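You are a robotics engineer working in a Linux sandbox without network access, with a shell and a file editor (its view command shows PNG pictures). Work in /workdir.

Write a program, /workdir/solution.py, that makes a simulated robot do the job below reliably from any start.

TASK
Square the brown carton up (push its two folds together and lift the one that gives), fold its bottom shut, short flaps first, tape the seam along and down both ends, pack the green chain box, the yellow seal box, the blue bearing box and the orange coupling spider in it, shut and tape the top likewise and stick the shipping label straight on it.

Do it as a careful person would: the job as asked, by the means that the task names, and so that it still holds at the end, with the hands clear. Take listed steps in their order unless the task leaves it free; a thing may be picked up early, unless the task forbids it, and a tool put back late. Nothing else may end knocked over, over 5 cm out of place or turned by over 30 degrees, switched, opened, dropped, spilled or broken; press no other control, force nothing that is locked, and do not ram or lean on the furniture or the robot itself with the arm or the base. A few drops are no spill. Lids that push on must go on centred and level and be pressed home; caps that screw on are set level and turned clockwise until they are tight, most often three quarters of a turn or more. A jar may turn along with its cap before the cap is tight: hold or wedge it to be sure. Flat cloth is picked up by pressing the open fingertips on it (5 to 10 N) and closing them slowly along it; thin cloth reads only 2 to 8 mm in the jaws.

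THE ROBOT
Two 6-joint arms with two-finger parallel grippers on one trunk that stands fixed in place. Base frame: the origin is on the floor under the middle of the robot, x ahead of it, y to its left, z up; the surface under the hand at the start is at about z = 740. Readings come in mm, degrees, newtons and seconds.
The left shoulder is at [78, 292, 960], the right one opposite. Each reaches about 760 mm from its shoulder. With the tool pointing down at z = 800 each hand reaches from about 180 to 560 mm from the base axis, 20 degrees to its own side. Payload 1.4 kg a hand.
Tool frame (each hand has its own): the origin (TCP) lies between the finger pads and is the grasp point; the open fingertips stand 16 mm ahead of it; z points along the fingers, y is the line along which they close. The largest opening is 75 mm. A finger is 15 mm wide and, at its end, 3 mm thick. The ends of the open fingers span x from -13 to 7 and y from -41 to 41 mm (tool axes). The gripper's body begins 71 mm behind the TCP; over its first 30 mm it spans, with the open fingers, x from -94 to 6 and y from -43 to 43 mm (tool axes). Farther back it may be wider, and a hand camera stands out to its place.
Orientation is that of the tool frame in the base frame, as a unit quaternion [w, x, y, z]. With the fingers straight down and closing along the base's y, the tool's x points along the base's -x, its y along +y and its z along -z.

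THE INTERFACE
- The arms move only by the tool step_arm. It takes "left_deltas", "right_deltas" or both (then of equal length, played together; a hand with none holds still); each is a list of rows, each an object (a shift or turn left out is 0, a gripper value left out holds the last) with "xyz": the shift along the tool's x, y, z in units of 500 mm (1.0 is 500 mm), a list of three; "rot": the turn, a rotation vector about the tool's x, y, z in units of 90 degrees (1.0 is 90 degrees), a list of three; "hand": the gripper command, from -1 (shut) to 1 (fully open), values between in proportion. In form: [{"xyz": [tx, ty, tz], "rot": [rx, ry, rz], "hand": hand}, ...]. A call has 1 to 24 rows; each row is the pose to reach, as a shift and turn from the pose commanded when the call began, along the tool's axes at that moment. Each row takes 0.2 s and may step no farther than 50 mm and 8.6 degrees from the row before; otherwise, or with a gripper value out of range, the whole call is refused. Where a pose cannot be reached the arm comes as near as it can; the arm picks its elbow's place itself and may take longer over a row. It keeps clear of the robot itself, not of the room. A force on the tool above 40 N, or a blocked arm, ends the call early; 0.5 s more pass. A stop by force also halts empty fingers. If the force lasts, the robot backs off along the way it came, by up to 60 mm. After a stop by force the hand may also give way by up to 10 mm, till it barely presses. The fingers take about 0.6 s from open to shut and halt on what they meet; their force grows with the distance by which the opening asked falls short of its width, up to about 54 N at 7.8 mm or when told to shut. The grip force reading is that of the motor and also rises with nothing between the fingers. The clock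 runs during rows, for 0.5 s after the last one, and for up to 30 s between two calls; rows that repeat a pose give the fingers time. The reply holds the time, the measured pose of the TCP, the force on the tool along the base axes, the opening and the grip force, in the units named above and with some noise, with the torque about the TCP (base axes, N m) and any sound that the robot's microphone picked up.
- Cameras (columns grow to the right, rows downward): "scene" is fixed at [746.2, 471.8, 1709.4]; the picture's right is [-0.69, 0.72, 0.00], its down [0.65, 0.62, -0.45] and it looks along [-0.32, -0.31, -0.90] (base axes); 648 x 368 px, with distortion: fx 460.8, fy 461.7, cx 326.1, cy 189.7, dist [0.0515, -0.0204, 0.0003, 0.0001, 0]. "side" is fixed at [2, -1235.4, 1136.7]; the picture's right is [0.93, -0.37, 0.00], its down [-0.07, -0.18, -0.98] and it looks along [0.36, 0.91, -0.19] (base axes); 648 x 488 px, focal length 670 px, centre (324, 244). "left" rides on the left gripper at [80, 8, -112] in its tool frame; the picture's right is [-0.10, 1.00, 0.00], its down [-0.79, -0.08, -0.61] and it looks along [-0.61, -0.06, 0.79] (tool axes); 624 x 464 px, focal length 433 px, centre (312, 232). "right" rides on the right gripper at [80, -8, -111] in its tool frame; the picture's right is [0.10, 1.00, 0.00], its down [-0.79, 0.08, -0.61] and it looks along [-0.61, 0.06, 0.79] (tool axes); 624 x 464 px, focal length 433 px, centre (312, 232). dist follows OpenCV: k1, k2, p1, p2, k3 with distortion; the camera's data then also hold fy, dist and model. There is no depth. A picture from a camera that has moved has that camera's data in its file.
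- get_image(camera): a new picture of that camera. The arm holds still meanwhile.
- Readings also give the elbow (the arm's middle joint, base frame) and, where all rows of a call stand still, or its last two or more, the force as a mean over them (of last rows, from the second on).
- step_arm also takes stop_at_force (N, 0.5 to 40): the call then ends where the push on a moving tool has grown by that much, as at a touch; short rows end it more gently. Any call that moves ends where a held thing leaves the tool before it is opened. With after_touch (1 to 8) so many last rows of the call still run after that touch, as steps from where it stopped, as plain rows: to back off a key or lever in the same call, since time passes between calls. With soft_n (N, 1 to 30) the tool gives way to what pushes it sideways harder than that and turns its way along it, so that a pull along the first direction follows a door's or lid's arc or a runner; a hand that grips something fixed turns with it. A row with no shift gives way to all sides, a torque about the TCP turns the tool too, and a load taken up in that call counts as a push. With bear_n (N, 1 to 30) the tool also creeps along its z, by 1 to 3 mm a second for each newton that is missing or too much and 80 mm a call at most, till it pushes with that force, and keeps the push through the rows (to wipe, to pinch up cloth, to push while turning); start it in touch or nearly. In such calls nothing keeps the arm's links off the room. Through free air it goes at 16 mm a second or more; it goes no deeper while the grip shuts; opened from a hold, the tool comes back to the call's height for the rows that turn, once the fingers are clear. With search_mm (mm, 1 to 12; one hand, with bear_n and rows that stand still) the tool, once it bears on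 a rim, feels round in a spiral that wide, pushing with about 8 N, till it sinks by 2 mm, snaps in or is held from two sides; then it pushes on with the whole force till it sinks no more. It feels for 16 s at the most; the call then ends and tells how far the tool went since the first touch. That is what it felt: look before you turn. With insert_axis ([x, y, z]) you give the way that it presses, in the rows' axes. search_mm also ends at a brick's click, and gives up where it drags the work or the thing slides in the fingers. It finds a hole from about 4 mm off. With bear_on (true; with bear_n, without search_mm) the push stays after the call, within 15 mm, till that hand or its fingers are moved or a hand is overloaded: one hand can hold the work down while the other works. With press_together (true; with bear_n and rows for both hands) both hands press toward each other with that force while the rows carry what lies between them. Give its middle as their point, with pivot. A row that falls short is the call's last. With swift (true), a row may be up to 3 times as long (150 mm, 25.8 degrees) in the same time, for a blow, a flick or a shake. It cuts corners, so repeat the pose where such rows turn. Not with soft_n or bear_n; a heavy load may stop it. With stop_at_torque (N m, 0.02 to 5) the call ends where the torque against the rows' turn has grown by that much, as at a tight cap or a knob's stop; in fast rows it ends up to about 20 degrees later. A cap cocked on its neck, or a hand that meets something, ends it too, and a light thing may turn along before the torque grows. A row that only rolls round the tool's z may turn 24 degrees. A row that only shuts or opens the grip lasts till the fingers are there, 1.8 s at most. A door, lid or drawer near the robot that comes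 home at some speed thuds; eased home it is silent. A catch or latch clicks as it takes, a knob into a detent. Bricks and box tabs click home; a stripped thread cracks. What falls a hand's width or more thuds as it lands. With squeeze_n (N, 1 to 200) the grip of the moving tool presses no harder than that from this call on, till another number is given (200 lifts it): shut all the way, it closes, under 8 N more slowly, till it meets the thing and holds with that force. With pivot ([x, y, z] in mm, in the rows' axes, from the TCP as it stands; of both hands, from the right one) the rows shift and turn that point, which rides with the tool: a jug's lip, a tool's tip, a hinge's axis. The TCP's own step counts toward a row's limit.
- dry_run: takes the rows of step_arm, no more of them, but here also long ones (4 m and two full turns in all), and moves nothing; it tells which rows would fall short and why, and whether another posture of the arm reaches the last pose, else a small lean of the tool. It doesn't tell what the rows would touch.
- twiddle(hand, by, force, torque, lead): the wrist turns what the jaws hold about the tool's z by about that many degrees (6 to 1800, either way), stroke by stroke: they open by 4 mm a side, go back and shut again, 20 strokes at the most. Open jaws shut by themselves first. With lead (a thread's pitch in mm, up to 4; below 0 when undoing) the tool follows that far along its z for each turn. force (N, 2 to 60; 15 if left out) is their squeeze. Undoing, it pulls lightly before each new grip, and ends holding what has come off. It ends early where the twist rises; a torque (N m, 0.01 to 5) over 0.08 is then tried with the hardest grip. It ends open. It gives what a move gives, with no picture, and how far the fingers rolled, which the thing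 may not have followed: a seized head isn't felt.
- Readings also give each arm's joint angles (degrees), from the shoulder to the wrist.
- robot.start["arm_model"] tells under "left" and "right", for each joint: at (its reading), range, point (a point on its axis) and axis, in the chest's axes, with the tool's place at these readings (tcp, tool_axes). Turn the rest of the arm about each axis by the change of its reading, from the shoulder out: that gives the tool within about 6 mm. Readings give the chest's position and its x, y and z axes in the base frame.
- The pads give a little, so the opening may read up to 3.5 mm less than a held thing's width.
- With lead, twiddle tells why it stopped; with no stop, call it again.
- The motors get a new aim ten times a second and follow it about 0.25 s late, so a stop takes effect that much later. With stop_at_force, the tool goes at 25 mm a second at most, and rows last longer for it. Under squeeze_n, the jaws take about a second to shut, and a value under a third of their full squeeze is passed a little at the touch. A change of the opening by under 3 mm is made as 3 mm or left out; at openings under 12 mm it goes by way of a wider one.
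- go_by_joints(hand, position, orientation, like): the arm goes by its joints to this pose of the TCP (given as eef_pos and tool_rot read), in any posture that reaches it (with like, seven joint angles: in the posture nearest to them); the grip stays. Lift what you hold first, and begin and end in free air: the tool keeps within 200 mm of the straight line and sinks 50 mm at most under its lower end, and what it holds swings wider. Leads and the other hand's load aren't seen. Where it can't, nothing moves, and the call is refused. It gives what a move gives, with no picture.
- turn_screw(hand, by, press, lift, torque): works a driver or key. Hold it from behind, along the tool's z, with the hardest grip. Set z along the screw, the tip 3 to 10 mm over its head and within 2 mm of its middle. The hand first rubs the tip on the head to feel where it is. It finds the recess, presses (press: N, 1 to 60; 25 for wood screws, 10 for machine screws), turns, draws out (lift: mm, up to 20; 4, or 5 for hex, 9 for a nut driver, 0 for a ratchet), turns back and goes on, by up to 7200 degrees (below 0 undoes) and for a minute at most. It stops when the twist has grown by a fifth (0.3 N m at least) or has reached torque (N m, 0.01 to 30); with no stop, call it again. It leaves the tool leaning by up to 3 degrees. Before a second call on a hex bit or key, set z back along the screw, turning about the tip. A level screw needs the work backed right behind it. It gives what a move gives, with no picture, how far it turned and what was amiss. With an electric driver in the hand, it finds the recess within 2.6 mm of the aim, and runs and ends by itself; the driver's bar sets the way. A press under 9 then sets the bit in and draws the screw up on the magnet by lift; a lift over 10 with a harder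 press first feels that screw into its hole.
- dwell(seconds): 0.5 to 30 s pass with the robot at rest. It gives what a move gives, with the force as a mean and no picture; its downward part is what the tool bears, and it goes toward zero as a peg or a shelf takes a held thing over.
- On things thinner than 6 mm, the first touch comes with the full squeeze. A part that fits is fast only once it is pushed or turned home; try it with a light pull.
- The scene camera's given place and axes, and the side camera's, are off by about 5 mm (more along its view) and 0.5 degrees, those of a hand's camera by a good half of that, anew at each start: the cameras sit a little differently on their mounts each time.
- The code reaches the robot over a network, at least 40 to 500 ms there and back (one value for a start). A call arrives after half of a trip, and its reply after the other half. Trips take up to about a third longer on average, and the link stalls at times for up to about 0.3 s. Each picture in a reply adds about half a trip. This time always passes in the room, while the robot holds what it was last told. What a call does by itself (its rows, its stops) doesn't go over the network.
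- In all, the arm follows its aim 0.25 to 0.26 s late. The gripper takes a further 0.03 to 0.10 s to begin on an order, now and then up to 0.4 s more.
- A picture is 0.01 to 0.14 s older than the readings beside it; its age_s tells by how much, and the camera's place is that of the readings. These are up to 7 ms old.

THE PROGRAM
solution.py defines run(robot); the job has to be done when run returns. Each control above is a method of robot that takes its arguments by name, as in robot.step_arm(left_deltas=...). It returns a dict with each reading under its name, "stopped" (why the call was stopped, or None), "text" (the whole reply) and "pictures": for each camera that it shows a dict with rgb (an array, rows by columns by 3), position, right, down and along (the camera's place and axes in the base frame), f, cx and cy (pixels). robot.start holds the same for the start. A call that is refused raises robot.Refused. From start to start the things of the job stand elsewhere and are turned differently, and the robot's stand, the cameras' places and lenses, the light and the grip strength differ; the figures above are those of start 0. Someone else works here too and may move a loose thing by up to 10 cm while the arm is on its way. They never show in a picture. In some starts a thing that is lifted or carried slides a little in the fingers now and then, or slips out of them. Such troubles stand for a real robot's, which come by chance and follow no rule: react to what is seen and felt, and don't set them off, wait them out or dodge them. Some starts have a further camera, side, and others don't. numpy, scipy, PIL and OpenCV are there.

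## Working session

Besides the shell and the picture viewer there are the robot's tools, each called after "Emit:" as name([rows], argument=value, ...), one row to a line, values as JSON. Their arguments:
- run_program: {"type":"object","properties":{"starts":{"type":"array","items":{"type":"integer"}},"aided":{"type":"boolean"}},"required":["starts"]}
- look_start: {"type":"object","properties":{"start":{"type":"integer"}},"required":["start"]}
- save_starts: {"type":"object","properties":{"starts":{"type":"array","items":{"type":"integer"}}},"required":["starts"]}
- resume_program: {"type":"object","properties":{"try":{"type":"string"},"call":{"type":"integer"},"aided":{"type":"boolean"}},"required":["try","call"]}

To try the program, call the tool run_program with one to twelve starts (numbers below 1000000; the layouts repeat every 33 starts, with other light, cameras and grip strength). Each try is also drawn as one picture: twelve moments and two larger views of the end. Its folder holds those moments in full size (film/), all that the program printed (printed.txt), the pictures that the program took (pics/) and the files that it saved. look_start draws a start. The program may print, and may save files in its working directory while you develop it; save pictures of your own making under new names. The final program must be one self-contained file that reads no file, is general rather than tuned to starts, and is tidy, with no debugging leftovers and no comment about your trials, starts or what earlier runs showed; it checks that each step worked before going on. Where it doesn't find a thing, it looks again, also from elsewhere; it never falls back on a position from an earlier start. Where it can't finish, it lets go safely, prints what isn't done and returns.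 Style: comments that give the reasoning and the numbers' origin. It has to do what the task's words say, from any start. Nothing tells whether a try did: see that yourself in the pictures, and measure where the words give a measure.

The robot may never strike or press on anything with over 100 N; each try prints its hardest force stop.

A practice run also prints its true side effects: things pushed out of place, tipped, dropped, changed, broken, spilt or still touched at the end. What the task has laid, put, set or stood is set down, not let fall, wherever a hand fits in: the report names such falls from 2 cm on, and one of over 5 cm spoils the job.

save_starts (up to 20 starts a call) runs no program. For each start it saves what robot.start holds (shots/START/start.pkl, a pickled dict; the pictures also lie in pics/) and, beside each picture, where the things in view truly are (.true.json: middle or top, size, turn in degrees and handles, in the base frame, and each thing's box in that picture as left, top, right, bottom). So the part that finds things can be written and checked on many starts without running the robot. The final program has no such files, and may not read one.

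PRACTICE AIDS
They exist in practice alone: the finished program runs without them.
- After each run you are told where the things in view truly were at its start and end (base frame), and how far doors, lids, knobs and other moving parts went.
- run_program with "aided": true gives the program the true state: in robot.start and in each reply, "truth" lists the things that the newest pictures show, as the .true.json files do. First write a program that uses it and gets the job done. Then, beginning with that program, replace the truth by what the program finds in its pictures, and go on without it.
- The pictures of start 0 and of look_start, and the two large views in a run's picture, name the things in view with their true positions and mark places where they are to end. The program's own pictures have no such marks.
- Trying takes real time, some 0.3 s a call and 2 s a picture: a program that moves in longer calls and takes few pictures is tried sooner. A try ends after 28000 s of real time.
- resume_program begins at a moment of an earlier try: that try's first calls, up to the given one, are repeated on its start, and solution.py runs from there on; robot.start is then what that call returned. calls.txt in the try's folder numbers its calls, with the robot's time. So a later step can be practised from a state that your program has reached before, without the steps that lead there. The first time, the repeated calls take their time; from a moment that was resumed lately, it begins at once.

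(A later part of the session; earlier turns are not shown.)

Emit:
run_program(starts=[133,134,135,136,137,138,139,140,141,142,143,144])

```text
start 133: the program ran to its end; ended at 1914 s after 914 calls; force stops 0; side effects: none; picture: runs/094_start133/film.png
truly, at the start (base frame, mm): brown carton middle [352.0, 144.0, 742.0], turned -84.0 degrees; green chain box middle [525.0, 297.0, 752.0], turned -163.0 degrees; brown carton inside top [307.0, 140.0, 818.0], turned -84.0 degrees; yellow seal box middle [315.0, 507.0, 755.0], turned 119.0 degrees; blue bearing box middle [373.0, 340.0, 750.0], turned 1.0 degrees; orange coupling spider middle [498.0, 421.0, 749.0], turned 128.0 degrees; shipping label middle [388.0, -412.0, 815.0], turned -95.0 degrees; brown carton back bottom flap middle [278.0, -14.0, 751.0], turned to 0.0 degrees (shut 90.0, open 0.0); brown carton right bottom flap middle [285.0, -43.0, 744.0], turned to -0.0 degrees (shut 90.0, open 0.0); brown carton back wall middle [366.0, -5.0, 751.0], turned to 178.0 degrees (shut 90.0, open 0.0); brown carton right wall middle [369.0, -35.0, 744.0], turned to 2.0 degrees (shut 90.0, open 0.0); brown carton front bottom flap middle [263.0, 136.0, 742.0], turned to 0.0 degrees (shut 90.0, open 0.0); brown carton left bottom flap middle [264.0, 166.0, 748.0], turned to 0.0 degrees (shut 90.0, open 0.0); brown carton left wall middle [349.0, 174.0, 748.0], turned to 2.0 degrees (shut 90.0, open 0.0); brown carton back top flap middle [455.0, 4.0, 751.0], turned to 0.0 degrees (shut 90.0, open 0.0); brown carton right top flap middle [454.0, -27.0, 744.0], turned to -0.0 degrees (shut 90.0, open 0.0)
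truly, at the end (base frame, mm): brown carton middle [378.0, 79.0, 792.0], turned 37.0 degrees; green chain box middle [440.0, -25.0, 758.0], turned 40.0 degrees; brown carton inside top [424.0, 18.0, 748.0], turned 37.0 degrees; yellow seal box middle [409.0, 31.0, 762.0], turned 35.0 degrees; blue bearing box middle [412.0, 35.0, 787.0], turned 126.0 degrees; orange coupling spider middle [413.0, 36.0, 806.0], turned 34.0 degrees; shipping label middle [448.0, 0.0, 845.0], turned -52.0 degrees
truly, parts that move: brown carton back bottom flap turns from 90 (shut) to 0 (open) degrees: 0 at the start, 0 to 90.4 on the way, 90 at the end; brown carton right bottom flap turns from 90 (shut) to 0 (open) degrees: -0 at the start, -0 to 163.6 on the way, 89.7 at the end; brown carton back wall turns from 90 (shut) to 0 (open) degrees: 178 at the start, 45 to 178 on the way, 92.6 at the end; brown carton right wall turns from 90 (shut) to 0 (open) degrees: 2 at the start, 2 to 135 on the way, 87.4 at the end; brown carton front bottom flap turns from 90 (shut) to 0 (open) degrees: 0 at the start, -0.5 to 90.4 on the way, 90 at the end; brown carton left bottom flap turns from 90 (shut) to 0 (open) degrees: 0 at the start, 0 to 163.4 on the way, 89.7 at the end; brown carton left wall turns from 90 (shut) to 0 (open) degrees: 2 at the start, 2 to 135 on the way, 87.4 at the end; brown carton back top flap turns from 90 (shut) to 0 (open) degrees: 0 at the start, -3.1 to 90.3 on the way, 90.3 at the end
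Trying again: the tape gun slipped out of the fingers.

start 134: the program ran to its end; ended at 1621 s after 757 calls; force stops 0; side effects: none; picture: runs/094_start134/film.png
truly, at the start (base frame, mm): brown carton middle [423.0, 76.0, 742.0], turned -88.0 degrees; green chain box middle [562.0, 421.0, 752.0], turned 30.0 degrees; brown carton inside top [379.0, 75.0, 818.0], turned -88.0 degrees; yellow seal box middle [439.0, 475.0, 755.0], turned 116.0 degrees; blue bearing box middle [494.0, 257.0, 750.0], turned -48.0 degrees; orange coupling spider middle [629.0, 299.0, 749.0], turned 4.0 degrees; shipping label middle [681.0, -441.0, 815.0], turned -84.0 degrees; brown carton back bottom flap middle [339.0, -76.0, 751.0], turned to 0.0 degrees (shut 90.0, open 0.0); brown carton front bottom flap middle [335.0, 73.0, 742.0], turned to 0.0 degrees (shut 90.0, open 0.0); brown carton right bottom flap middle [344.0, -106.0, 744.0], turned to -0.0 degrees (shut 90.0, open 0.0); brown carton left bottom flap middle [338.0, 104.0, 748.0], turned to 0.0 degrees (shut 90.0, open 0.0); brown carton back wall middle [428.0, -73.0, 751.0], turned to 178.0 degrees (shut 90.0, open 0.0); brown carton right wall middle [429.0, -104.0, 744.0], turned to 2.0 degrees (shut 90.0, open 0.0); brown carton left wall middle [422.0, 106.0, 748.0], turned to 2.0 degrees (shut 90.0, open 0.0); brown carton back top flap middle [517.0, -71.0, 751.0], turned to 0.0 degrees (shut 90.0, open 0.0); brown carton front top flap middle [512.0, 79.0, 742.0], turned to 0.0 degrees (shut 90.0, open 0.0)
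truly, at the end (base frame, mm): brown carton middle [385.0, 78.0, 792.0], turned 38.0 degrees; green chain box middle [446.0, -24.0, 758.0], turned -144.0 degrees; brown carton inside top [433.0, 18.0, 748.0], turned 38.0 degrees; yellow seal box middle [419.0, 32.0, 762.0], turned 34.0 degrees; blue bearing box middle [425.0, 35.0, 787.0], turned 37.0 degrees; orange coupling spider middle [426.0, 32.0, 806.0], turned -21.0 degrees; shipping label middle [464.0, 0.0, 845.0], turned -52.0 degrees
truly, parts that move: brown carton back bottom flap turns from 90 (shut) to 0 (open) degrees: 0 at the start, 0 to 90.3 on the way, 90 at the end; brown carton front bottom flap turns from 90 (shut) to 0 (open) degrees: 0 at the start, -0.4 to 90.3 on the way, 90 at the end; brown carton right bottom flap turns from 90 (shut) to 0 (open) degrees: -0 at the start, -0 to 159.3 on the way, 89.7 at the end; brown carton left bottom flap turns from 90 (shut) to 0 (open) degrees: 0 at the start, 0 to 157 on the way, 89.7 at the end; brown carton back wall turns from 90 (shut) to 0 (open) degrees: 178 at the start, 45 to 178 on the way, 92.6 at the end; brown carton right wall turns from 90 (shut) to 0 (open) degrees: 2 at the start, 2 to 135 on the way, 87.4 at the end; brown carton left wall turns from 90 (shut) to 0 (open) degrees: 2 at the start, 2 to 135 on the way, 87.4 at the end; brown carton back top flap turns from 90 (shut) to 0 (open) degrees: 0 at the start, -3.9 to 90.4 on the way, 90.3 at the end

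start 135: the program ran to its end; ended at 1682 s after 741 calls; force stops 1, the hardest at 40 N; side effects: none; picture: runs/094_start135/film.png
truly, at the start (base frame, mm): brown carton middle [457.0, 19.0, 742.0], turned -71.0 degrees; green chain box middle [473.0, 446.0, 752.0], turned 123.0 degrees; brown carton inside top [415.0, 4.0, 818.0], turned -71.0 degrees; yellow seal box middle [362.0, 375.0, 755.0], turned 10.0 degrees; blue bearing box middle [379.0, 277.0, 750.0], turned 69.0 degrees; orange coupling spider middle [596.0, 256.0, 749.0], turned 86.0 degrees; shipping label middle [503.0, -493.0, 815.0], turned -78.0 degrees; brown carton left bottom flap middle [367.0, 20.0, 748.0], turned to 0.0 degrees (shut 90.0, open 0.0); brown carton front bottom flap middle [373.0, -10.0, 742.0], turned to 0.0 degrees (shut 90.0, open 0.0); brown carton back bottom flap middle [421.0, -152.0, 751.0], turned to 0.0 degrees (shut 90.0, open 0.0); brown carton right bottom flap middle [434.0, -179.0, 744.0], turned to -0.0 degrees (shut 90.0, open 0.0); brown carton left wall middle [447.0, 47.0, 748.0], turned to 2.0 degrees (shut 90.0, open 0.0); brown carton back wall middle [505.0, -124.0, 751.0], turned to 178.0 degrees (shut 90.0, open 0.0); brown carton left top flap middle [528.0, 74.0, 748.0], turned to 0.0 degrees (shut 90.0, open 0.0); red tape gun middle [463.0, -303.0, 769.0], turned -3.0 degrees; brown carton front top flap middle [541.0, 47.0, 742.0], turned to 0.0 degrees (shut 90.0, open 0.0)
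truly, at the end (base frame, mm): brown carton middle [381.0, 78.0, 792.0], turned 38.0 degrees; green chain box middle [443.0, -29.0, 758.0], turned 39.0 degrees; brown carton inside top [428.0, 17.0, 748.0], turned 38.0 degrees; yellow seal box middle [413.0, 30.0, 762.0], turned 35.0 degrees; blue bearing box middle [414.0, 34.0, 787.0], turned -54.0 degrees; orange coupling spider middle [417.0, 31.0, 806.0], turned -24.0 degrees; shipping label middle [453.0, -1.0, 845.0], turned -52.0 degrees
truly, parts that move: brown carton left bottom flap turns from 90 (shut) to 0 (open) degrees: 0 at the start, 0 to 158 on the way, 89.7 at the end; brown carton front bottom flap turns from 90 (shut) to 0 (open) degrees: 0 at the start, -0.7 to 90.3 on the way, 90 at the end; brown carton back bottom flap turns from 90 (shut) to 0 (open) degrees: 0 at the start, 0 to 90.3 on the way, 90 at the end; brown carton right bottom flap turns from 90 (shut) to 0 (open) degrees: -0 at the start, -0 to 160.3 on the way, 89.7 at the end; brown carton left wall turns from 90 (shut) to 0 (open) degrees: 2 at the start, 2 to 135 on the way, 88.8 at the end; brown carton back wall turns from 90 (shut) to 0 (open) degrees: 178 at the start, 45 to 178 on the way, 91.2 at the end; brown carton left top flap turns from 90 (shut) to 0 (open) degrees: 0 at the start, 0 to 155 on the way, 90 at the end; brown carton front top flap turns from 90 (shut) to 0 (open) degrees: 0 at the start, -0.1 to 90.3 on the way, 90.2 at the end

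start 136: the program ran to its end; ended at 1439 s after 685 calls; force stops 0; side effects: none; picture: runs/094_start136/film.png
truly, at the start (base frame, mm): brown carton middle [515.0, 165.0, 742.0], turned -78.0 degrees; green chain box middle [401.0, 597.0, 752.0], turned 5.0 degrees; brown carton inside top [471.0, 155.0, 819.0], turned -78.0 degrees; yellow seal box middle [431.0, 436.0, 755.0], turned -77.0 degrees; blue bearing box middle [577.0, 428.0, 750.0], turned 53.0 degrees; orange coupling spider middle [348.0, 313.0, 749.0], turned 66.0 degrees; shipping label middle [489.0, -338.0, 815.0], turned -101.0 degrees; brown carton back bottom flap middle [459.0, 0.0, 751.0], turned to 0.0 degrees (shut 90.0, open 0.0); brown carton right bottom flap middle [470.0, -29.0, 744.0], turned to -0.0 degrees (shut 90.0, open 0.0); brown carton front bottom flap middle [428.0, 146.0, 742.0], turned to 0.0 degrees (shut 90.0, open 0.0); brown carton left bottom flap middle [426.0, 176.0, 748.0], turned to 0.0 degrees (shut 90.0, open 0.0); brown carton back wall middle [546.0, 18.0, 751.0], turned to 178.0 degrees (shut 90.0, open 0.0); brown carton left wall middle [509.0, 194.0, 748.0], turned to 2.0 degrees (shut 90.0, open 0.0); red tape gun middle [548.0, -151.0, 769.0], turned 9.0 degrees; brown carton left top flap middle [592.0, 212.0, 748.0], turned to 0.0 degrees (shut 90.0, open 0.0); brown carton front top flap middle [602.0, 183.0, 742.0], turned to 0.0 degrees (shut 90.0, open 0.0)
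truly, at the end (base frame, mm): brown carton middle [379.0, 84.0, 792.0], turned 36.0 degrees; green chain box middle [442.0, -23.0, 758.0], turned 39.0 degrees; brown carton inside top [424.0, 23.0, 748.0], turned 36.0 degrees; yellow seal box middle [411.0, 35.0, 762.0], turned -147.0 degrees; blue bearing box middle [410.0, 38.0, 787.0], turned 125.0 degrees; orange coupling spider middle [414.0, 36.0, 806.0], turned -84.0 degrees; shipping label middle [453.0, 9.0, 845.0], turned -53.0 degrees
truly, parts that move: brown carton back bottom flap turns from 90 (shut) to 0 (open) degrees: 0 at the start, 0 to 90.3 on the way, 90 at the end; brown carton right bottom flap turns from 90 (shut) to 0 (open) degrees: -0 at the start, -0 to 159.2 on the way, 89.7 at the end; brown carton front bottom flap turns from 90 (shut) to 0 (open) degrees: 0 at the start, -0.4 to 90.3 on the way, 90 at the end; brown carton left bottom flap turns from 90 (shut) to 0 (open) degrees: 0 at the start, 0 to 156.5 on the way, 89.7 at the end; brown carton back wall turns from 90 (shut) to 0 (open) degrees: 178 at the start, 45 to 178 on the way, 92.6 at the end; brown carton left wall turns from 90 (shut) to 0 (open) degrees: 2 at the start, 2 to 135 on the way, 87.4 at the end; brown carton left top flap turns from 90 (shut) to 0 (open) degrees: 0 at the start, 0 to 162 on the way, 92.4 at the end; brown carton front top flap turns from 90 (shut) to 0 (open) degrees: 0 at the start, -0.8 to 90.4 on the way, 90.3 at the end

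start 137: the program ran to its end; ended at 1600 s after 741 calls; force stops 0; side effects: none; picture: runs/094_start137/film.png
truly, at the start (base frame, mm): brown carton middle [366.0, 53.0, 742.0], turned -81.0 degrees; green chain box middle [564.0, 264.0, 752.0], turned 78.0 degrees; brown carton inside top [322.0, 46.0, 818.0], turned -81.0 degrees; yellow seal box middle [352.0, 355.0, 755.0], turned 30.0 degrees; blue bearing box middle [327.0, 487.0, 750.0], turned 4.0 degrees; orange coupling spider middle [526.0, 443.0, 749.0], turned 136.0 degrees; shipping label middle [469.0, -428.0, 815.0], turned -123.0 degrees; brown carton front bottom flap middle [279.0, 40.0, 742.0], turned to 0.0 degrees (shut 90.0, open 0.0); brown carton left bottom flap middle [278.0, 70.0, 748.0], turned to 0.0 degrees (shut 90.0, open 0.0); brown carton back bottom flap middle [301.0, -108.0, 751.0], turned to 0.0 degrees (shut 90.0, open 0.0); brown carton left wall middle [362.0, 83.0, 748.0], turned to 2.0 degrees (shut 90.0, open 0.0); brown carton back wall middle [389.0, -95.0, 751.0], turned to 178.0 degrees (shut 90.0, open 0.0); brown carton right bottom flap middle [309.0, -138.0, 744.0], turned to -0.0 degrees (shut 90.0, open 0.0); brown carton right wall middle [393.0, -125.0, 744.0], turned to 2.0 degrees (shut 90.0, open 0.0); brown carton left top flap middle [446.0, 96.0, 748.0], turned to 0.0 degrees (shut 90.0, open 0.0); brown carton front top flap middle [454.0, 66.0, 742.0], turned to 0.0 degrees (shut 90.0, open 0.0)
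truly, at the end (base frame, mm): brown carton middle [379.0, 73.0, 792.0], turned 37.0 degrees; green chain box middle [439.0, -33.0, 759.0], turned 34.0 degrees; brown carton inside top [424.0, 11.0, 748.0], turned 37.0 degrees; yellow seal box middle [412.0, 26.0, 762.0], turned 33.0 degrees; blue bearing box middle [417.0, 29.0, 787.0], turned 35.0 degrees; orange coupling spider middle [415.0, 26.0, 806.0], turned -150.0 degrees; shipping label middle [451.0, -6.0, 845.0], turned -53.0 degrees
truly, parts that move: brown carton front bottom flap turns from 90 (shut) to 0 (open) degrees: 0 at the start, -0.3 to 90.3 on the way, 90 at the end; brown carton left bottom flap turns from 90 (shut) to 0 (open) degrees: 0 at the start, 0 to 159.7 on the way, 89.7 at the end; brown carton back bottom flap turns from 90 (shut) to 0 (open) degrees: 0 at the start, 0 to 90.3 on the way, 90 at the end; brown carton left wall turns from 90 (shut) to 0 (open) degrees: 2 at the start, 2 to 135 on the way, 87.9 at the end; brown carton back wall turns from 90 (shut) to 0 (open) degrees: 178 at the start, 45 to 178 on the way, 92.1 at the end; brown carton right bottom flap turns from 90 (shut) to 0 (open) degrees: -0 at the start, -0 to 157.6 on the way, 89.7 at the end; brown carton right wall turns from 90 (shut) to 0 (open) degrees: 2 at the start, 2 to 135 on the way, 87.9 at the end; brown carton left top flap turns from 90 (shut) to 0 (open) degrees: 0 at the start, 0 to 159.5 on the way, 90 at the end
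Trying again: the tape gun slipped out of the fingers.

start 138: the program ran to its end; ended at 578 s after 288 calls; force stops 0; side effects: none; picture: runs/094_start138/film.png
truly, at the start (base frame, mm): brown carton middle [449.0, 0.0, 742.0], turned -79.0 degrees; green chain box middle [682.0, 382.0, 752.0], turned 78.0 degrees; brown carton inside top [405.0, -8.0, 818.0], turned -79.0 degrees; yellow seal box middle [485.0, 348.0, 755.0], turned 56.0 degrees; blue bearing box middle [550.0, 192.0, 750.0], turned 45.0 degrees; orange coupling spider middle [705.0, 32.0, 749.0], turned -58.0 degrees; shipping label middle [562.0, -485.0, 815.0], turned -84.0 degrees; brown carton back bottom flap middle [390.0, -164.0, 751.0], turned to 0.0 degrees (shut 90.0, open 0.0); brown carton front bottom flap middle [362.0, -17.0, 742.0], turned to 0.0 degrees (shut 90.0, open 0.0); brown carton left bottom flap middle [360.0, 14.0, 748.0], turned to 0.0 degrees (shut 90.0, open 0.0); brown carton right bottom flap middle [400.0, -193.0, 744.0], turned to -0.0 degrees (shut 90.0, open 0.0); brown carton back wall middle [477.0, -147.0, 751.0], turned to 178.0 degrees (shut 90.0, open 0.0); brown carton left wall middle [443.0, 29.0, 748.0], turned to 2.0 degrees (shut 90.0, open 0.0); brown carton right wall middle [483.0, -177.0, 744.0], turned to 2.0 degrees (shut 90.0, open 0.0); brown carton back top flap middle [565.0, -131.0, 751.0], turned to 0.0 degrees (shut 90.0, open 0.0); brown carton front top flap middle [536.0, 17.0, 742.0], turned to 0.0 degrees (shut 90.0, open 0.0)
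truly, at the end (base frame, mm): brown carton middle [449.0, 0.0, 742.0], turned -79.0 degrees; green chain box middle [682.0, 382.0, 752.0], turned 78.0 degrees; brown carton inside top [405.0, -8.0, 818.0], turned -79.0 degrees; yellow seal box middle [485.0, 348.0, 755.0], turned 56.0 degrees; blue bearing box middle [550.0, 192.0, 750.0], turned 45.0 degrees; orange coupling spider middle [705.0, 32.0, 749.0], turned -58.0 degrees; shipping label middle [562.0, -485.0, 815.0], turned -84.0 degrees
truly, parts that move: brown carton back bottom flap turns from 90 (shut) to 0 (open) degrees: 0 at the start, 0 to 0 on the way, 0 at the end; brown carton front bottom flap turns from 90 (shut) to 0 (open) degrees: 0 at the start, 0 to 0 on the way, 0 at the end; brown carton left bottom flap turns from 90 (shut) to 0 (open) degrees: 0 at the start, 0 to 0 on the way, 0 at the end; brown carton right bottom flap turns from 90 (shut) to 0 (open) degrees: -0 at the start, -0 to -0 on the way, -0 at the end; brown carton back wall turns from 90 (shut) to 0 (open) degrees: 178 at the start, 178 to 178 on the way, 178 at the end; brown carton left wall turns from 90 (shut) to 0 (open) degrees: 2 at the start, 2 to 2 on the way, 2 at the end; brown carton right wall turns from 90 (shut) to 0 (open) degrees: 2 at the start, 2 to 2 on the way, 2 at the end; brown carton back top flap turns from 90 (shut) to 0 (open) degrees: 0 at the start, 0 to 0 on the way, 0 at the end
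Trying again: the tape gun could not be moved aside.
Trying again: the tape gun could not be moved aside.
Stopped: the tape gun could not be moved aside. Not done: clear the work spot; slide the flat carton to it; square the carton up; stand it bottom up; turn the carton for its bottom short flaps; fold the bottom short flaps; turn the carton for its bottom long flaps; fold the bottom long flaps; tape the bottom seam; stand it on its bottom; pack the goods; turn the carton for its top short flaps; fold the top short flaps; turn the carton for its top long flaps; fold the top long flaps; tape the top seam; turn the carton for the label; stick the label on; put the tape gun back.

start 139: the program ran to its end; ended at 1622 s after 730 calls; force stops 0; side effects: none; picture: runs/094_start139/film.png
truly, at the start (base frame, mm): brown carton middle [504.0, 16.0, 742.0], turned -96.0 degrees; green chain box middle [588.0, 213.0, 752.0], turned 15.0 degrees; brown carton inside top [460.0, 21.0, 818.0], turned -96.0 degrees; yellow seal box middle [363.0, 392.0, 755.0], turned -20.0 degrees; blue bearing box middle [327.0, 248.0, 750.0], turned 87.0 degrees; orange coupling spider middle [448.0, 205.0, 749.0], turned 79.0 degrees; shipping label middle [489.0, -503.0, 815.0], turned -66.0 degrees; brown carton left bottom flap middle [423.0, 55.0, 748.0], turned to 0.0 degrees (shut 90.0, open 0.0); brown carton front bottom flap middle [416.0, 26.0, 742.0], turned to 0.0 degrees (shut 90.0, open 0.0); brown carton left wall middle [508.0, 46.0, 748.0], turned to 2.0 degrees (shut 90.0, open 0.0); brown carton back bottom flap middle [399.0, -123.0, 751.0], turned to 0.0 degrees (shut 90.0, open 0.0); brown carton right bottom flap middle [400.0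, -154.0, 744.0], turned to -0.0 degrees (shut 90.0, open 0.0); brown carton left top flap middle [592.0, 36.0, 748.0], turned to 0.0 degrees (shut 90.0, open 0.0); brown carton back wall middle [488.0, -133.0, 751.0], turned to 178.0 degrees (shut 90.0, open 0.0); brown carton front top flap middle [593.0, 6.0, 742.0], turned to 0.0 degrees (shut 90.0, open 0.0); red tape gun middle [451.0, -306.0, 769.0], turned -2.0 degrees
truly, at the end (base frame, mm): brown carton middle [383.0, 75.0, 792.0], turned 35.0 degrees; green chain box middle [440.0, -26.0, 759.0], turned -148.0 degrees; brown carton inside top [427.0, 12.0, 748.0], turned 35.0 degrees; yellow seal box middle [414.0, 29.0, 762.0], turned 32.0 degrees; blue bearing box middle [417.0, 31.0, 787.0], turned -57.0 degrees; orange coupling spider middle [416.0, 29.0, 806.0], turned -145.0 degrees; shipping label middle [455.0, -5.0, 845.0], turned -56.0 degrees
truly, parts that move: brown carton left bottom flap turns from 90 (shut) to 0 (open) degrees: 0 at the start, 0 to 161 on the way, 89.7 at the end; brown carton front bottom flap turns from 90 (shut) to 0 (open) degrees: 0 at the start, 0 to 90.3 on the way, 90 at the end; brown carton left wall turns from 90 (shut) to 0 (open) degrees: 2 at the start, 2 to 135 on the way, 88 at the end; brown carton back bottom flap turns from 90 (shut) to 0 (open) degrees: 0 at the start, 0 to 90.3 on the way, 90 at the end; brown carton right bottom flap turns from 90 (shut) to 0 (open) degrees: -0 at the start, -0 to 157.6 on the way, 89.7 at the end; brown carton left top flap turns from 90 (shut) to 0 (open) degrees: 0 at the start, 0 to 157.2 on the way, 90 at the end; brown carton back wall turns from 90 (shut) to 0 (open) degrees: 178 at the start, 45 to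 178 on the way, 92 at the end; brown carton front top flap turns from 90 (shut) to 0 (open) degrees: 0 at the start, -0.4 to 90.3 on the way, 90.2 at the end

start 140: the program ran to its end; ended at 1658 s after 812 calls; force stops 0; side effects: none; picture: runs/094_start140/film.png
truly, at the start (base frame, mm): brown carton middle [297.0, -32.0, 742.0], turned -95.0 degrees; green chain box middle [547.0, 116.0, 752.0], turned -2.0 degrees; brown carton inside top [252.0, -28.0, 818.0], turned -95.0 degrees; yellow seal box middle [370.0, 307.0, 755.0], turned 163.0 degrees; blue bearing box middle [234.0, 352.0, 750.0], turned 132.0 degrees; orange coupling spider middle [307.0, 136.0, 749.0], turned -46.0 degrees; shipping label middle [408.0, -554.0, 815.0], turned -56.0 degrees; brown carton back wall middle [284.0, -182.0, 751.0], turned to 178.0 degrees (shut 90.0, open 0.0); brown carton back bottom flap middle [195.0, -174.0, 751.0], turned to 0.0 degrees (shut 90.0, open 0.0); brown carton left wall middle [299.0, -2.0, 748.0], turned to 2.0 degrees (shut 90.0, open 0.0); brown carton front bottom flap middle [208.0, -25.0, 742.0], turned to 0.0 degrees (shut 90.0, open 0.0); brown carton right wall middle [281.0, -212.0, 744.0], turned to 2.0 degrees (shut 90.0, open 0.0); brown carton left bottom flap middle [215.0, 5.0, 748.0], turned to 0.0 degrees (shut 90.0, open 0.0); brown carton right bottom flap middle [197.0, -204.0, 744.0], turned to -0.0 degrees (shut 90.0, open 0.0); brown carton back top flap middle [372.0, -189.0, 751.0], turned to 0.0 degrees (shut 90.0, open 0.0); brown carton front top flap middle [385.0, -40.0, 742.0], turned to 0.0 degrees (shut 90.0, open 0.0)
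truly, at the end (base frame, mm): brown carton middle [386.0, 77.0, 792.0], turned 36.0 degrees; green chain box middle [441.0, -29.0, 758.0], turned -147.0 degrees; brown carton inside top [431.0, 15.0, 748.0], turned 36.0 degrees; yellow seal box middle [417.0, 29.0, 762.0], turned 32.0 degrees; blue bearing box middle [420.0, 30.0, 787.0], turned -145.0 degrees; orange coupling spider middle [422.0, 28.0, 806.0], turned 95.0 degrees; shipping label middle [455.0, -8.0, 845.0], turned -54.0 degrees
truly, parts that move: brown carton back wall turns from 90 (shut) to 0 (open) degrees: 178 at the start, 45 to 178 on the way, 92 at the end; brown carton back bottom flap turns from 90 (shut) to 0 (open) degrees: 0 at the start, 0 to 90.4 on the way, 90 at the end; brown carton left wall turns from 90 (shut) to 0 (open) degrees: 2 at the start, 2 to 135 on the way, 88 at the end; brown carton front bottom flap turns from 90 (shut) to 0 (open) degrees: 0 at the start, 0 to 90.4 on the way, 90 at the end; brown carton right wall turns from 90 (shut) to 0 (open) degrees: 2 at the start, 2 to 135 on the way, 88 at the end; brown carton left bottom flap turns from 90 (shut) to 0 (open) degrees: 0 at the start, 0 to 165.6 on the way, 89.7 at the end; brown carton right bottom flap turns from 90 (shut) to 0 (open) degrees: -0 at the start, -0 to 164 on the way, 89.7 at the end; brown carton back top flap turns from 90 (shut) to 0 (open) degrees: 0 at the start, -3.7 to 90.3 on the way, 90.3 at the end

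start 141: the program ran to its end; ended at 1536 s after 765 calls; force stops 0; side effects: none; picture: runs/094_start141/film.png
truly, at the start (base frame, mm): brown carton middle [520.0, 144.0, 742.0], turned -89.0 degrees; green chain box middle [570.0, 413.0, 752.0], turned 125.0 degrees; brown carton inside top [476.0, 144.0, 818.0], turned -89.0 degrees; yellow seal box middle [364.0, 466.0, 755.0], turned 41.0 degrees; blue bearing box middle [452.0, 335.0, 750.0], turned -14.0 degrees; orange coupling spider middle [568.0, 303.0, 749.0], turned -120.0 degrees; shipping label middle [521.0, -403.0, 815.0], turned -128.0 degrees; brown carton back bottom flap middle [433.0, -6.0, 751.0], turned to 0.0 degrees (shut 90.0, open 0.0); brown carton right bottom flap middle [437.0, -37.0, 744.0], turned to -0.0 degrees (shut 90.0, open 0.0); brown carton left bottom flap middle [435.0, 174.0, 748.0], turned to 0.0 degrees (shut 90.0, open 0.0); brown carton back wall middle [522.0, -6.0, 751.0], turned to 178.0 degrees (shut 90.0, open 0.0); brown carton front bottom flap middle [432.0, 143.0, 742.0], turned to 0.0 degrees (shut 90.0, open 0.0); brown carton right wall middle [522.0, -36.0, 744.0], turned to 2.0 degrees (shut 90.0, open 0.0); brown carton left wall middle [520.0, 174.0, 748.0], turned to 2.0 degrees (shut 90.0, open 0.0); brown carton right top flap middle [607.0, -35.0, 744.0], turned to -0.0 degrees (shut 90.0, open 0.0); red tape gun middle [544.0, -226.0, 769.0], turned -7.0 degrees
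truly, at the end (base frame, mm): brown carton middle [387.0, 78.0, 792.0], turned 36.0 degrees; green chain box middle [447.0, -26.0, 759.0], turned 32.0 degrees; brown carton inside top [432.0, 16.0, 748.0], turned 36.0 degrees; blue bearing box middle [423.0, 30.0, 787.0], turned -145.0 degrees; orange coupling spider middle [424.0, 29.0, 806.0], turned 35.0 degrees; shipping label middle [463.0, -2.0, 845.0], turned -53.0 degrees
truly, parts that move: brown carton back bottom flap turns from 90 (shut) to 0 (open) degrees: 0 at the start, 0 to 90.3 on the way, 90 at the end; brown carton right bottom flap turns from 90 (shut) to 0 (open) degrees: -0 at the start, -0 to 158.4 on the way, 89.7 at the end; brown carton left bottom flap turns from 90 (shut) to 0 (open) degrees: 0 at the start, 0 to 157.7 on the way, 89.7 at the end; brown carton back wall turns from 90 (shut) to 0 (open) degrees: 178 at the start, 45 to 178 on the way, 92.6 at the end; brown carton front bottom flap turns from 90 (shut) to 0 (open) degrees: 0 at the start, -0.4 to 90.3 on the way, 90 at the end; brown carton right wall turns from 90 (shut) to 0 (open) degrees: 2 at the start, 2 to 135 on the way, 87.4 at the end; brown carton left wall turns from 90 (shut) to 0 (open) degrees: 2 at the start, 2 to 135 on the way, 87.4 at the end; brown carton right top flap turns from 90 (shut) to 0 (open) degrees: -0 at the start, -0.2 to 158 on the way, 90 at the end

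start 142: the program ran to its end; ended at 1544 s after 753 calls; force stops 0; side effects: none; picture: runs/094_start142/film.png
truly, at the start (base frame, mm): brown carton middle [354.0, 89.0, 742.0], turned -84.0 degrees; green chain box middle [411.0, 485.0, 752.0], turned 141.0 degrees; brown carton inside top [310.0, 84.0, 818.0], turned -84.0 degrees; yellow seal box middle [477.0, 352.0, 755.0], turned -15.0 degrees; blue bearing box middle [323.0, 281.0, 750.0], turned -126.0 degrees; orange coupling spider middle [506.0, 262.0, 749.0], turned 92.0 degrees; shipping label middle [453.0, -448.0, 815.0], turned -109.0 degrees; brown carton back bottom flap middle [280.0, -69.0, 751.0], turned to 0.0 degrees (shut 90.0, open 0.0); brown carton right bottom flap middle [287.0, -99.0, 744.0], turned to -0.0 degrees (shut 90.0, open 0.0); brown carton back wall middle [369.0, -61.0, 751.0], turned to 178.0 degrees (shut 90.0, open 0.0); brown carton front bottom flap middle [266.0, 80.0, 742.0], turned to 0.0 degrees (shut 90.0, open 0.0); brown carton left bottom flap middle [267.0, 110.0, 748.0], turned to 0.0 degrees (shut 90.0, open 0.0); brown carton right wall middle [372.0, -91.0, 744.0], turned to 2.0 degrees (shut 90.0, open 0.0); brown carton left wall middle [351.0, 119.0, 748.0], turned to 2.0 degrees (shut 90.0, open 0.0); brown carton back top flap middle [457.0, -52.0, 751.0], turned to 0.0 degrees (shut 90.0, open 0.0); brown carton left top flap middle [436.0, 127.0, 748.0], turned to 0.0 degrees (shut 90.0, open 0.0)
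truly, at the end (base frame, mm): brown carton middle [380.0, 76.0, 792.0], turned 37.0 degrees; green chain box middle [438.0, -27.0, 758.0], turned 34.0 degrees; brown carton inside top [426.0, 14.0, 748.0], turned 37.0 degrees; yellow seal box middle [410.0, 29.0, 762.0], turned -146.0 degrees; blue bearing box middle [415.0, 29.0, 787.0], turned 125.0 degrees; orange coupling spider middle [416.0, 30.0, 806.0], turned -143.0 degrees; shipping label middle [450.0, -5.0, 845.0], turned -54.0 degrees
truly, parts that move: brown carton back bottom flap turns from 90 (shut) to 0 (open) degrees: 0 at the start, 0 to 90.4 on the way, 90 at the end; brown carton right bottom flap turns from 90 (shut) to 0 (open) degrees: -0 at the start, -0 to 162.8 on the way, 89.7 at the end; brown carton back wall turns from 90 (shut) to 0 (open) degrees: 178 at the start, 45 to 178 on the way, 92.6 at the end; brown carton front bottom flap turns from 90 (shut) to 0 (open) degrees: 0 at the start, -0.2 to 90.4 on the way, 90 at the end; brown carton left bottom flap turns from 90 (shut) to 0 (open) degrees: 0 at the start, 0 to 162.2 on the way, 89.7 at the end; brown carton right wall turns from 90 (shut) to 0 (open) degrees: 2 at the start, 2 to 135 on the way, 87.4 at the end; brown carton left wall turns from 90 (shut) to 0 (open) degrees: 2 at the start, 2 to 135 on the way, 87.4 at the end; brown carton back top flap turns from 90 (shut) to 0 (open) degrees: 0 at the start, -2.1 to 90.4 on the way, 90.3 at the end

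start 143: the program ran to its end; ended at 1619 s after 734 calls; force stops 0; side effects: none; picture: runs/094_start143/film.png
truly, at the start (base frame, mm): green chain box middle [595.0, 366.0, 752.0], turned 170.0 degrees; brown carton inside top [470.0, 70.0, 818.0], turned -90.0 degrees; yellow seal box middle [476.0, 414.0, 755.0], turned 142.0 degrees; blue bearing box middle [394.0, 282.0, 750.0], turned -149.0 degrees; orange coupling spider middle [506.0, 245.0, 749.0], turned -13.0 degrees; shipping label middle [595.0, -420.0, 815.0], turned -90.0 degrees; brown carton back bottom flap middle [426.0, -80.0, 751.0], turned to 0.0 degrees (shut 90.0, open 0.0); brown carton right bottom flap middle [430.0, -110.0, 744.0], turned to -0.0 degrees (shut 90.0, open 0.0); brown carton front bottom flap middle [426.0, 70.0, 742.0], turned to 0.0 degrees (shut 90.0, open 0.0); brown carton left bottom flap middle [430.0, 100.0, 748.0], turned to 0.0 degrees (shut 90.0, open 0.0); brown carton back wall middle [515.0, -80.0, 751.0], turned to 178.0 degrees (shut 90.0, open 0.0); brown carton right wall middle [515.0, -110.0, 744.0], turned to 2.0 degrees (shut 90.0, open 0.0); brown carton left wall middle [515.0, 100.0, 748.0], turned to 2.0 degrees (shut 90.0, open 0.0); brown carton back top flap middle [604.0, -80.0, 751.0], turned to 0.0 degrees (shut 90.0, open 0.0); brown carton left top flap middle [600.0, 100.0, 748.0], turned to 0.0 degrees (shut 90.0, open 0.0); red tape gun middle [533.0, -271.0, 769.0], turned 2.0 degrees
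truly, at the end (base frame, mm): brown carton middle [396.0, 72.0, 792.0], turned 37.0 degrees; green chain box middle [459.0, -34.0, 758.0], turned 39.0 degrees; brown carton inside top [442.0, 11.0, 748.0], turned 37.0 degrees; yellow seal box middle [429.0, 23.0, 762.0], turned -148.0 degrees; blue bearing box middle [434.0, 24.0, 787.0], turned 35.0 degrees; orange coupling spider middle [435.0, 26.0, 806.0], turned -26.0 degrees; shipping label middle [467.0, -9.0, 845.0], turned -54.0 degrees
truly, parts that move: brown carton back bottom flap turns from 90 (shut) to 0 (open) degrees: 0 at the start, 0 to 90.3 on the way, 90 at the end; brown carton right bottom flap turns from 90 (shut) to 0 (open) degrees: -0 at the start, -0 to 158.1 on the way, 89.7 at the end; brown carton front bottom flap turns from 90 (shut) to 0 (open) degrees: 0 at the start, -0.3 to 90.3 on the way, 90 at the end; brown carton left bottom flap turns from 90 (shut) to 0 (open) degrees: 0 at the start, 0 to 158.3 on the way, 89.7 at the end; brown carton back wall turns from 90 (shut) to 0 (open) degrees: 178 at the start, 45 to 178 on the way, 92.6 at the end; brown carton right wall turns from 90 (shut) to 0 (open) degrees: 2 at the start, 2 to 135 on the way, 87.4 at the end; brown carton left wall turns from 90 (shut) to 0 (open) degrees: 2 at the start, 2 to 135 on the way, 87.4 at the end; brown carton back top flap turns from 90 (shut) to 0 (open) degrees: 0 at the start, -2 to 90.4 on the way, 90.3 at the end

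start 144: the program ran to its end; ended at 1704 s after 845 calls; force stops 0; side effects: none; picture: runs/094_start144/film.png
truly, at the start (base frame, mm): brown carton middle [397.0, 24.0, 742.0], turned -1.0 degrees; green chain box middle [412.0, 318.0, 752.0], turned -85.0 degrees; brown carton inside top [397.0, -20.0, 818.0], turned -1.0 degrees; yellow seal box middle [317.0, 370.0, 755.0], turned -60.0 degrees; blue bearing box middle [313.0, 257.0, 750.0], turned 128.0 degrees; orange coupling spider middle [266.0, 160.0, 749.0], turned 76.0 degrees; shipping label middle [420.0, -396.0, 815.0], turned -97.0 degrees; brown carton left bottom flap middle [366.0, -60.0, 748.0], turned to 0.0 degrees (shut 90.0, open 0.0); brown carton left wall middle [367.0, 25.0, 748.0], turned to 2.0 degrees (shut 90.0, open 0.0); brown carton front bottom flap middle [396.0, -64.0, 742.0], turned to 0.0 degrees (shut 90.0, open 0.0); brown carton left top flap middle [368.0, 110.0, 748.0], turned to 0.0 degrees (shut 90.0, open 0.0); brown carton front top flap middle [398.0, 113.0, 742.0], turned to 0.0 degrees (shut 90.0, open 0.0); red tape gun middle [491.0, -181.0, 769.0], turned 0.0 degrees; brown carton back bottom flap middle [546.0, -66.0, 751.0], turned to 0.0 degrees (shut 90.0, open 0.0); brown carton back wall middle [547.0, 22.0, 751.0], turned to 178.0 degrees (shut 90.0, open 0.0); brown carton back top flap middle [548.0, 111.0, 751.0], turned to 0.0 degrees (shut 90.0, open 0.0)
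truly, at the end (base frame, mm): brown carton middle [381.0, 74.0, 792.0], turned 35.0 degrees; green chain box middle [438.0, -30.0, 759.0], turned 32.0 degrees; brown carton inside top [426.0, 12.0, 748.0], turned 35.0 degrees; yellow seal box middle [413.0, 27.0, 762.0], turned -149.0 degrees; blue bearing box middle [414.0, 29.0, 787.0], turned -56.0 degrees; orange coupling spider middle [415.0, 27.0, 806.0], turned -86.0 degrees; shipping label middle [448.0, -6.0, 845.0], turned -55.0 degrees
truly, parts that move: brown carton left bottom flap turns from 90 (shut) to 0 (open) degrees: 0 at the start, 0 to 166.3 on the way, 89.7 at the end; brown carton left wall turns from 90 (shut) to 0 (open) degrees: 2 at the start, 2 to 135 on the way, 87.4 at the end; brown carton front bottom flap turns from 90 (shut) to 0 (open) degrees: 0 at the start, 0 to 90.4 on the way, 90 at the end; brown carton left top flap turns from 90 (shut) to 0 (open) degrees: 0 at the start, 0 to 160 on the way, 90.8 at the end; brown carton front top flap turns from 90 (shut) to 0 (open) degrees: 0 at the start, -0.3 to 90.3 on the way, 90.3 at the end; brown carton back bottom flap turns from 90 (shut) to 0 (open) degrees: 0 at the start, -0.1 to 90.4 on the way, 90 at the end; brown carton back wall turns from 90 (shut) to 0 (open) degrees: 178 at the start, 45 to 178 on the way, 92.6 at the end; brown carton back top flap turns from 90 (shut) to 0 (open) degrees: 0 at the start, -4 to 90.4 on the way, 90.4 at the end
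```

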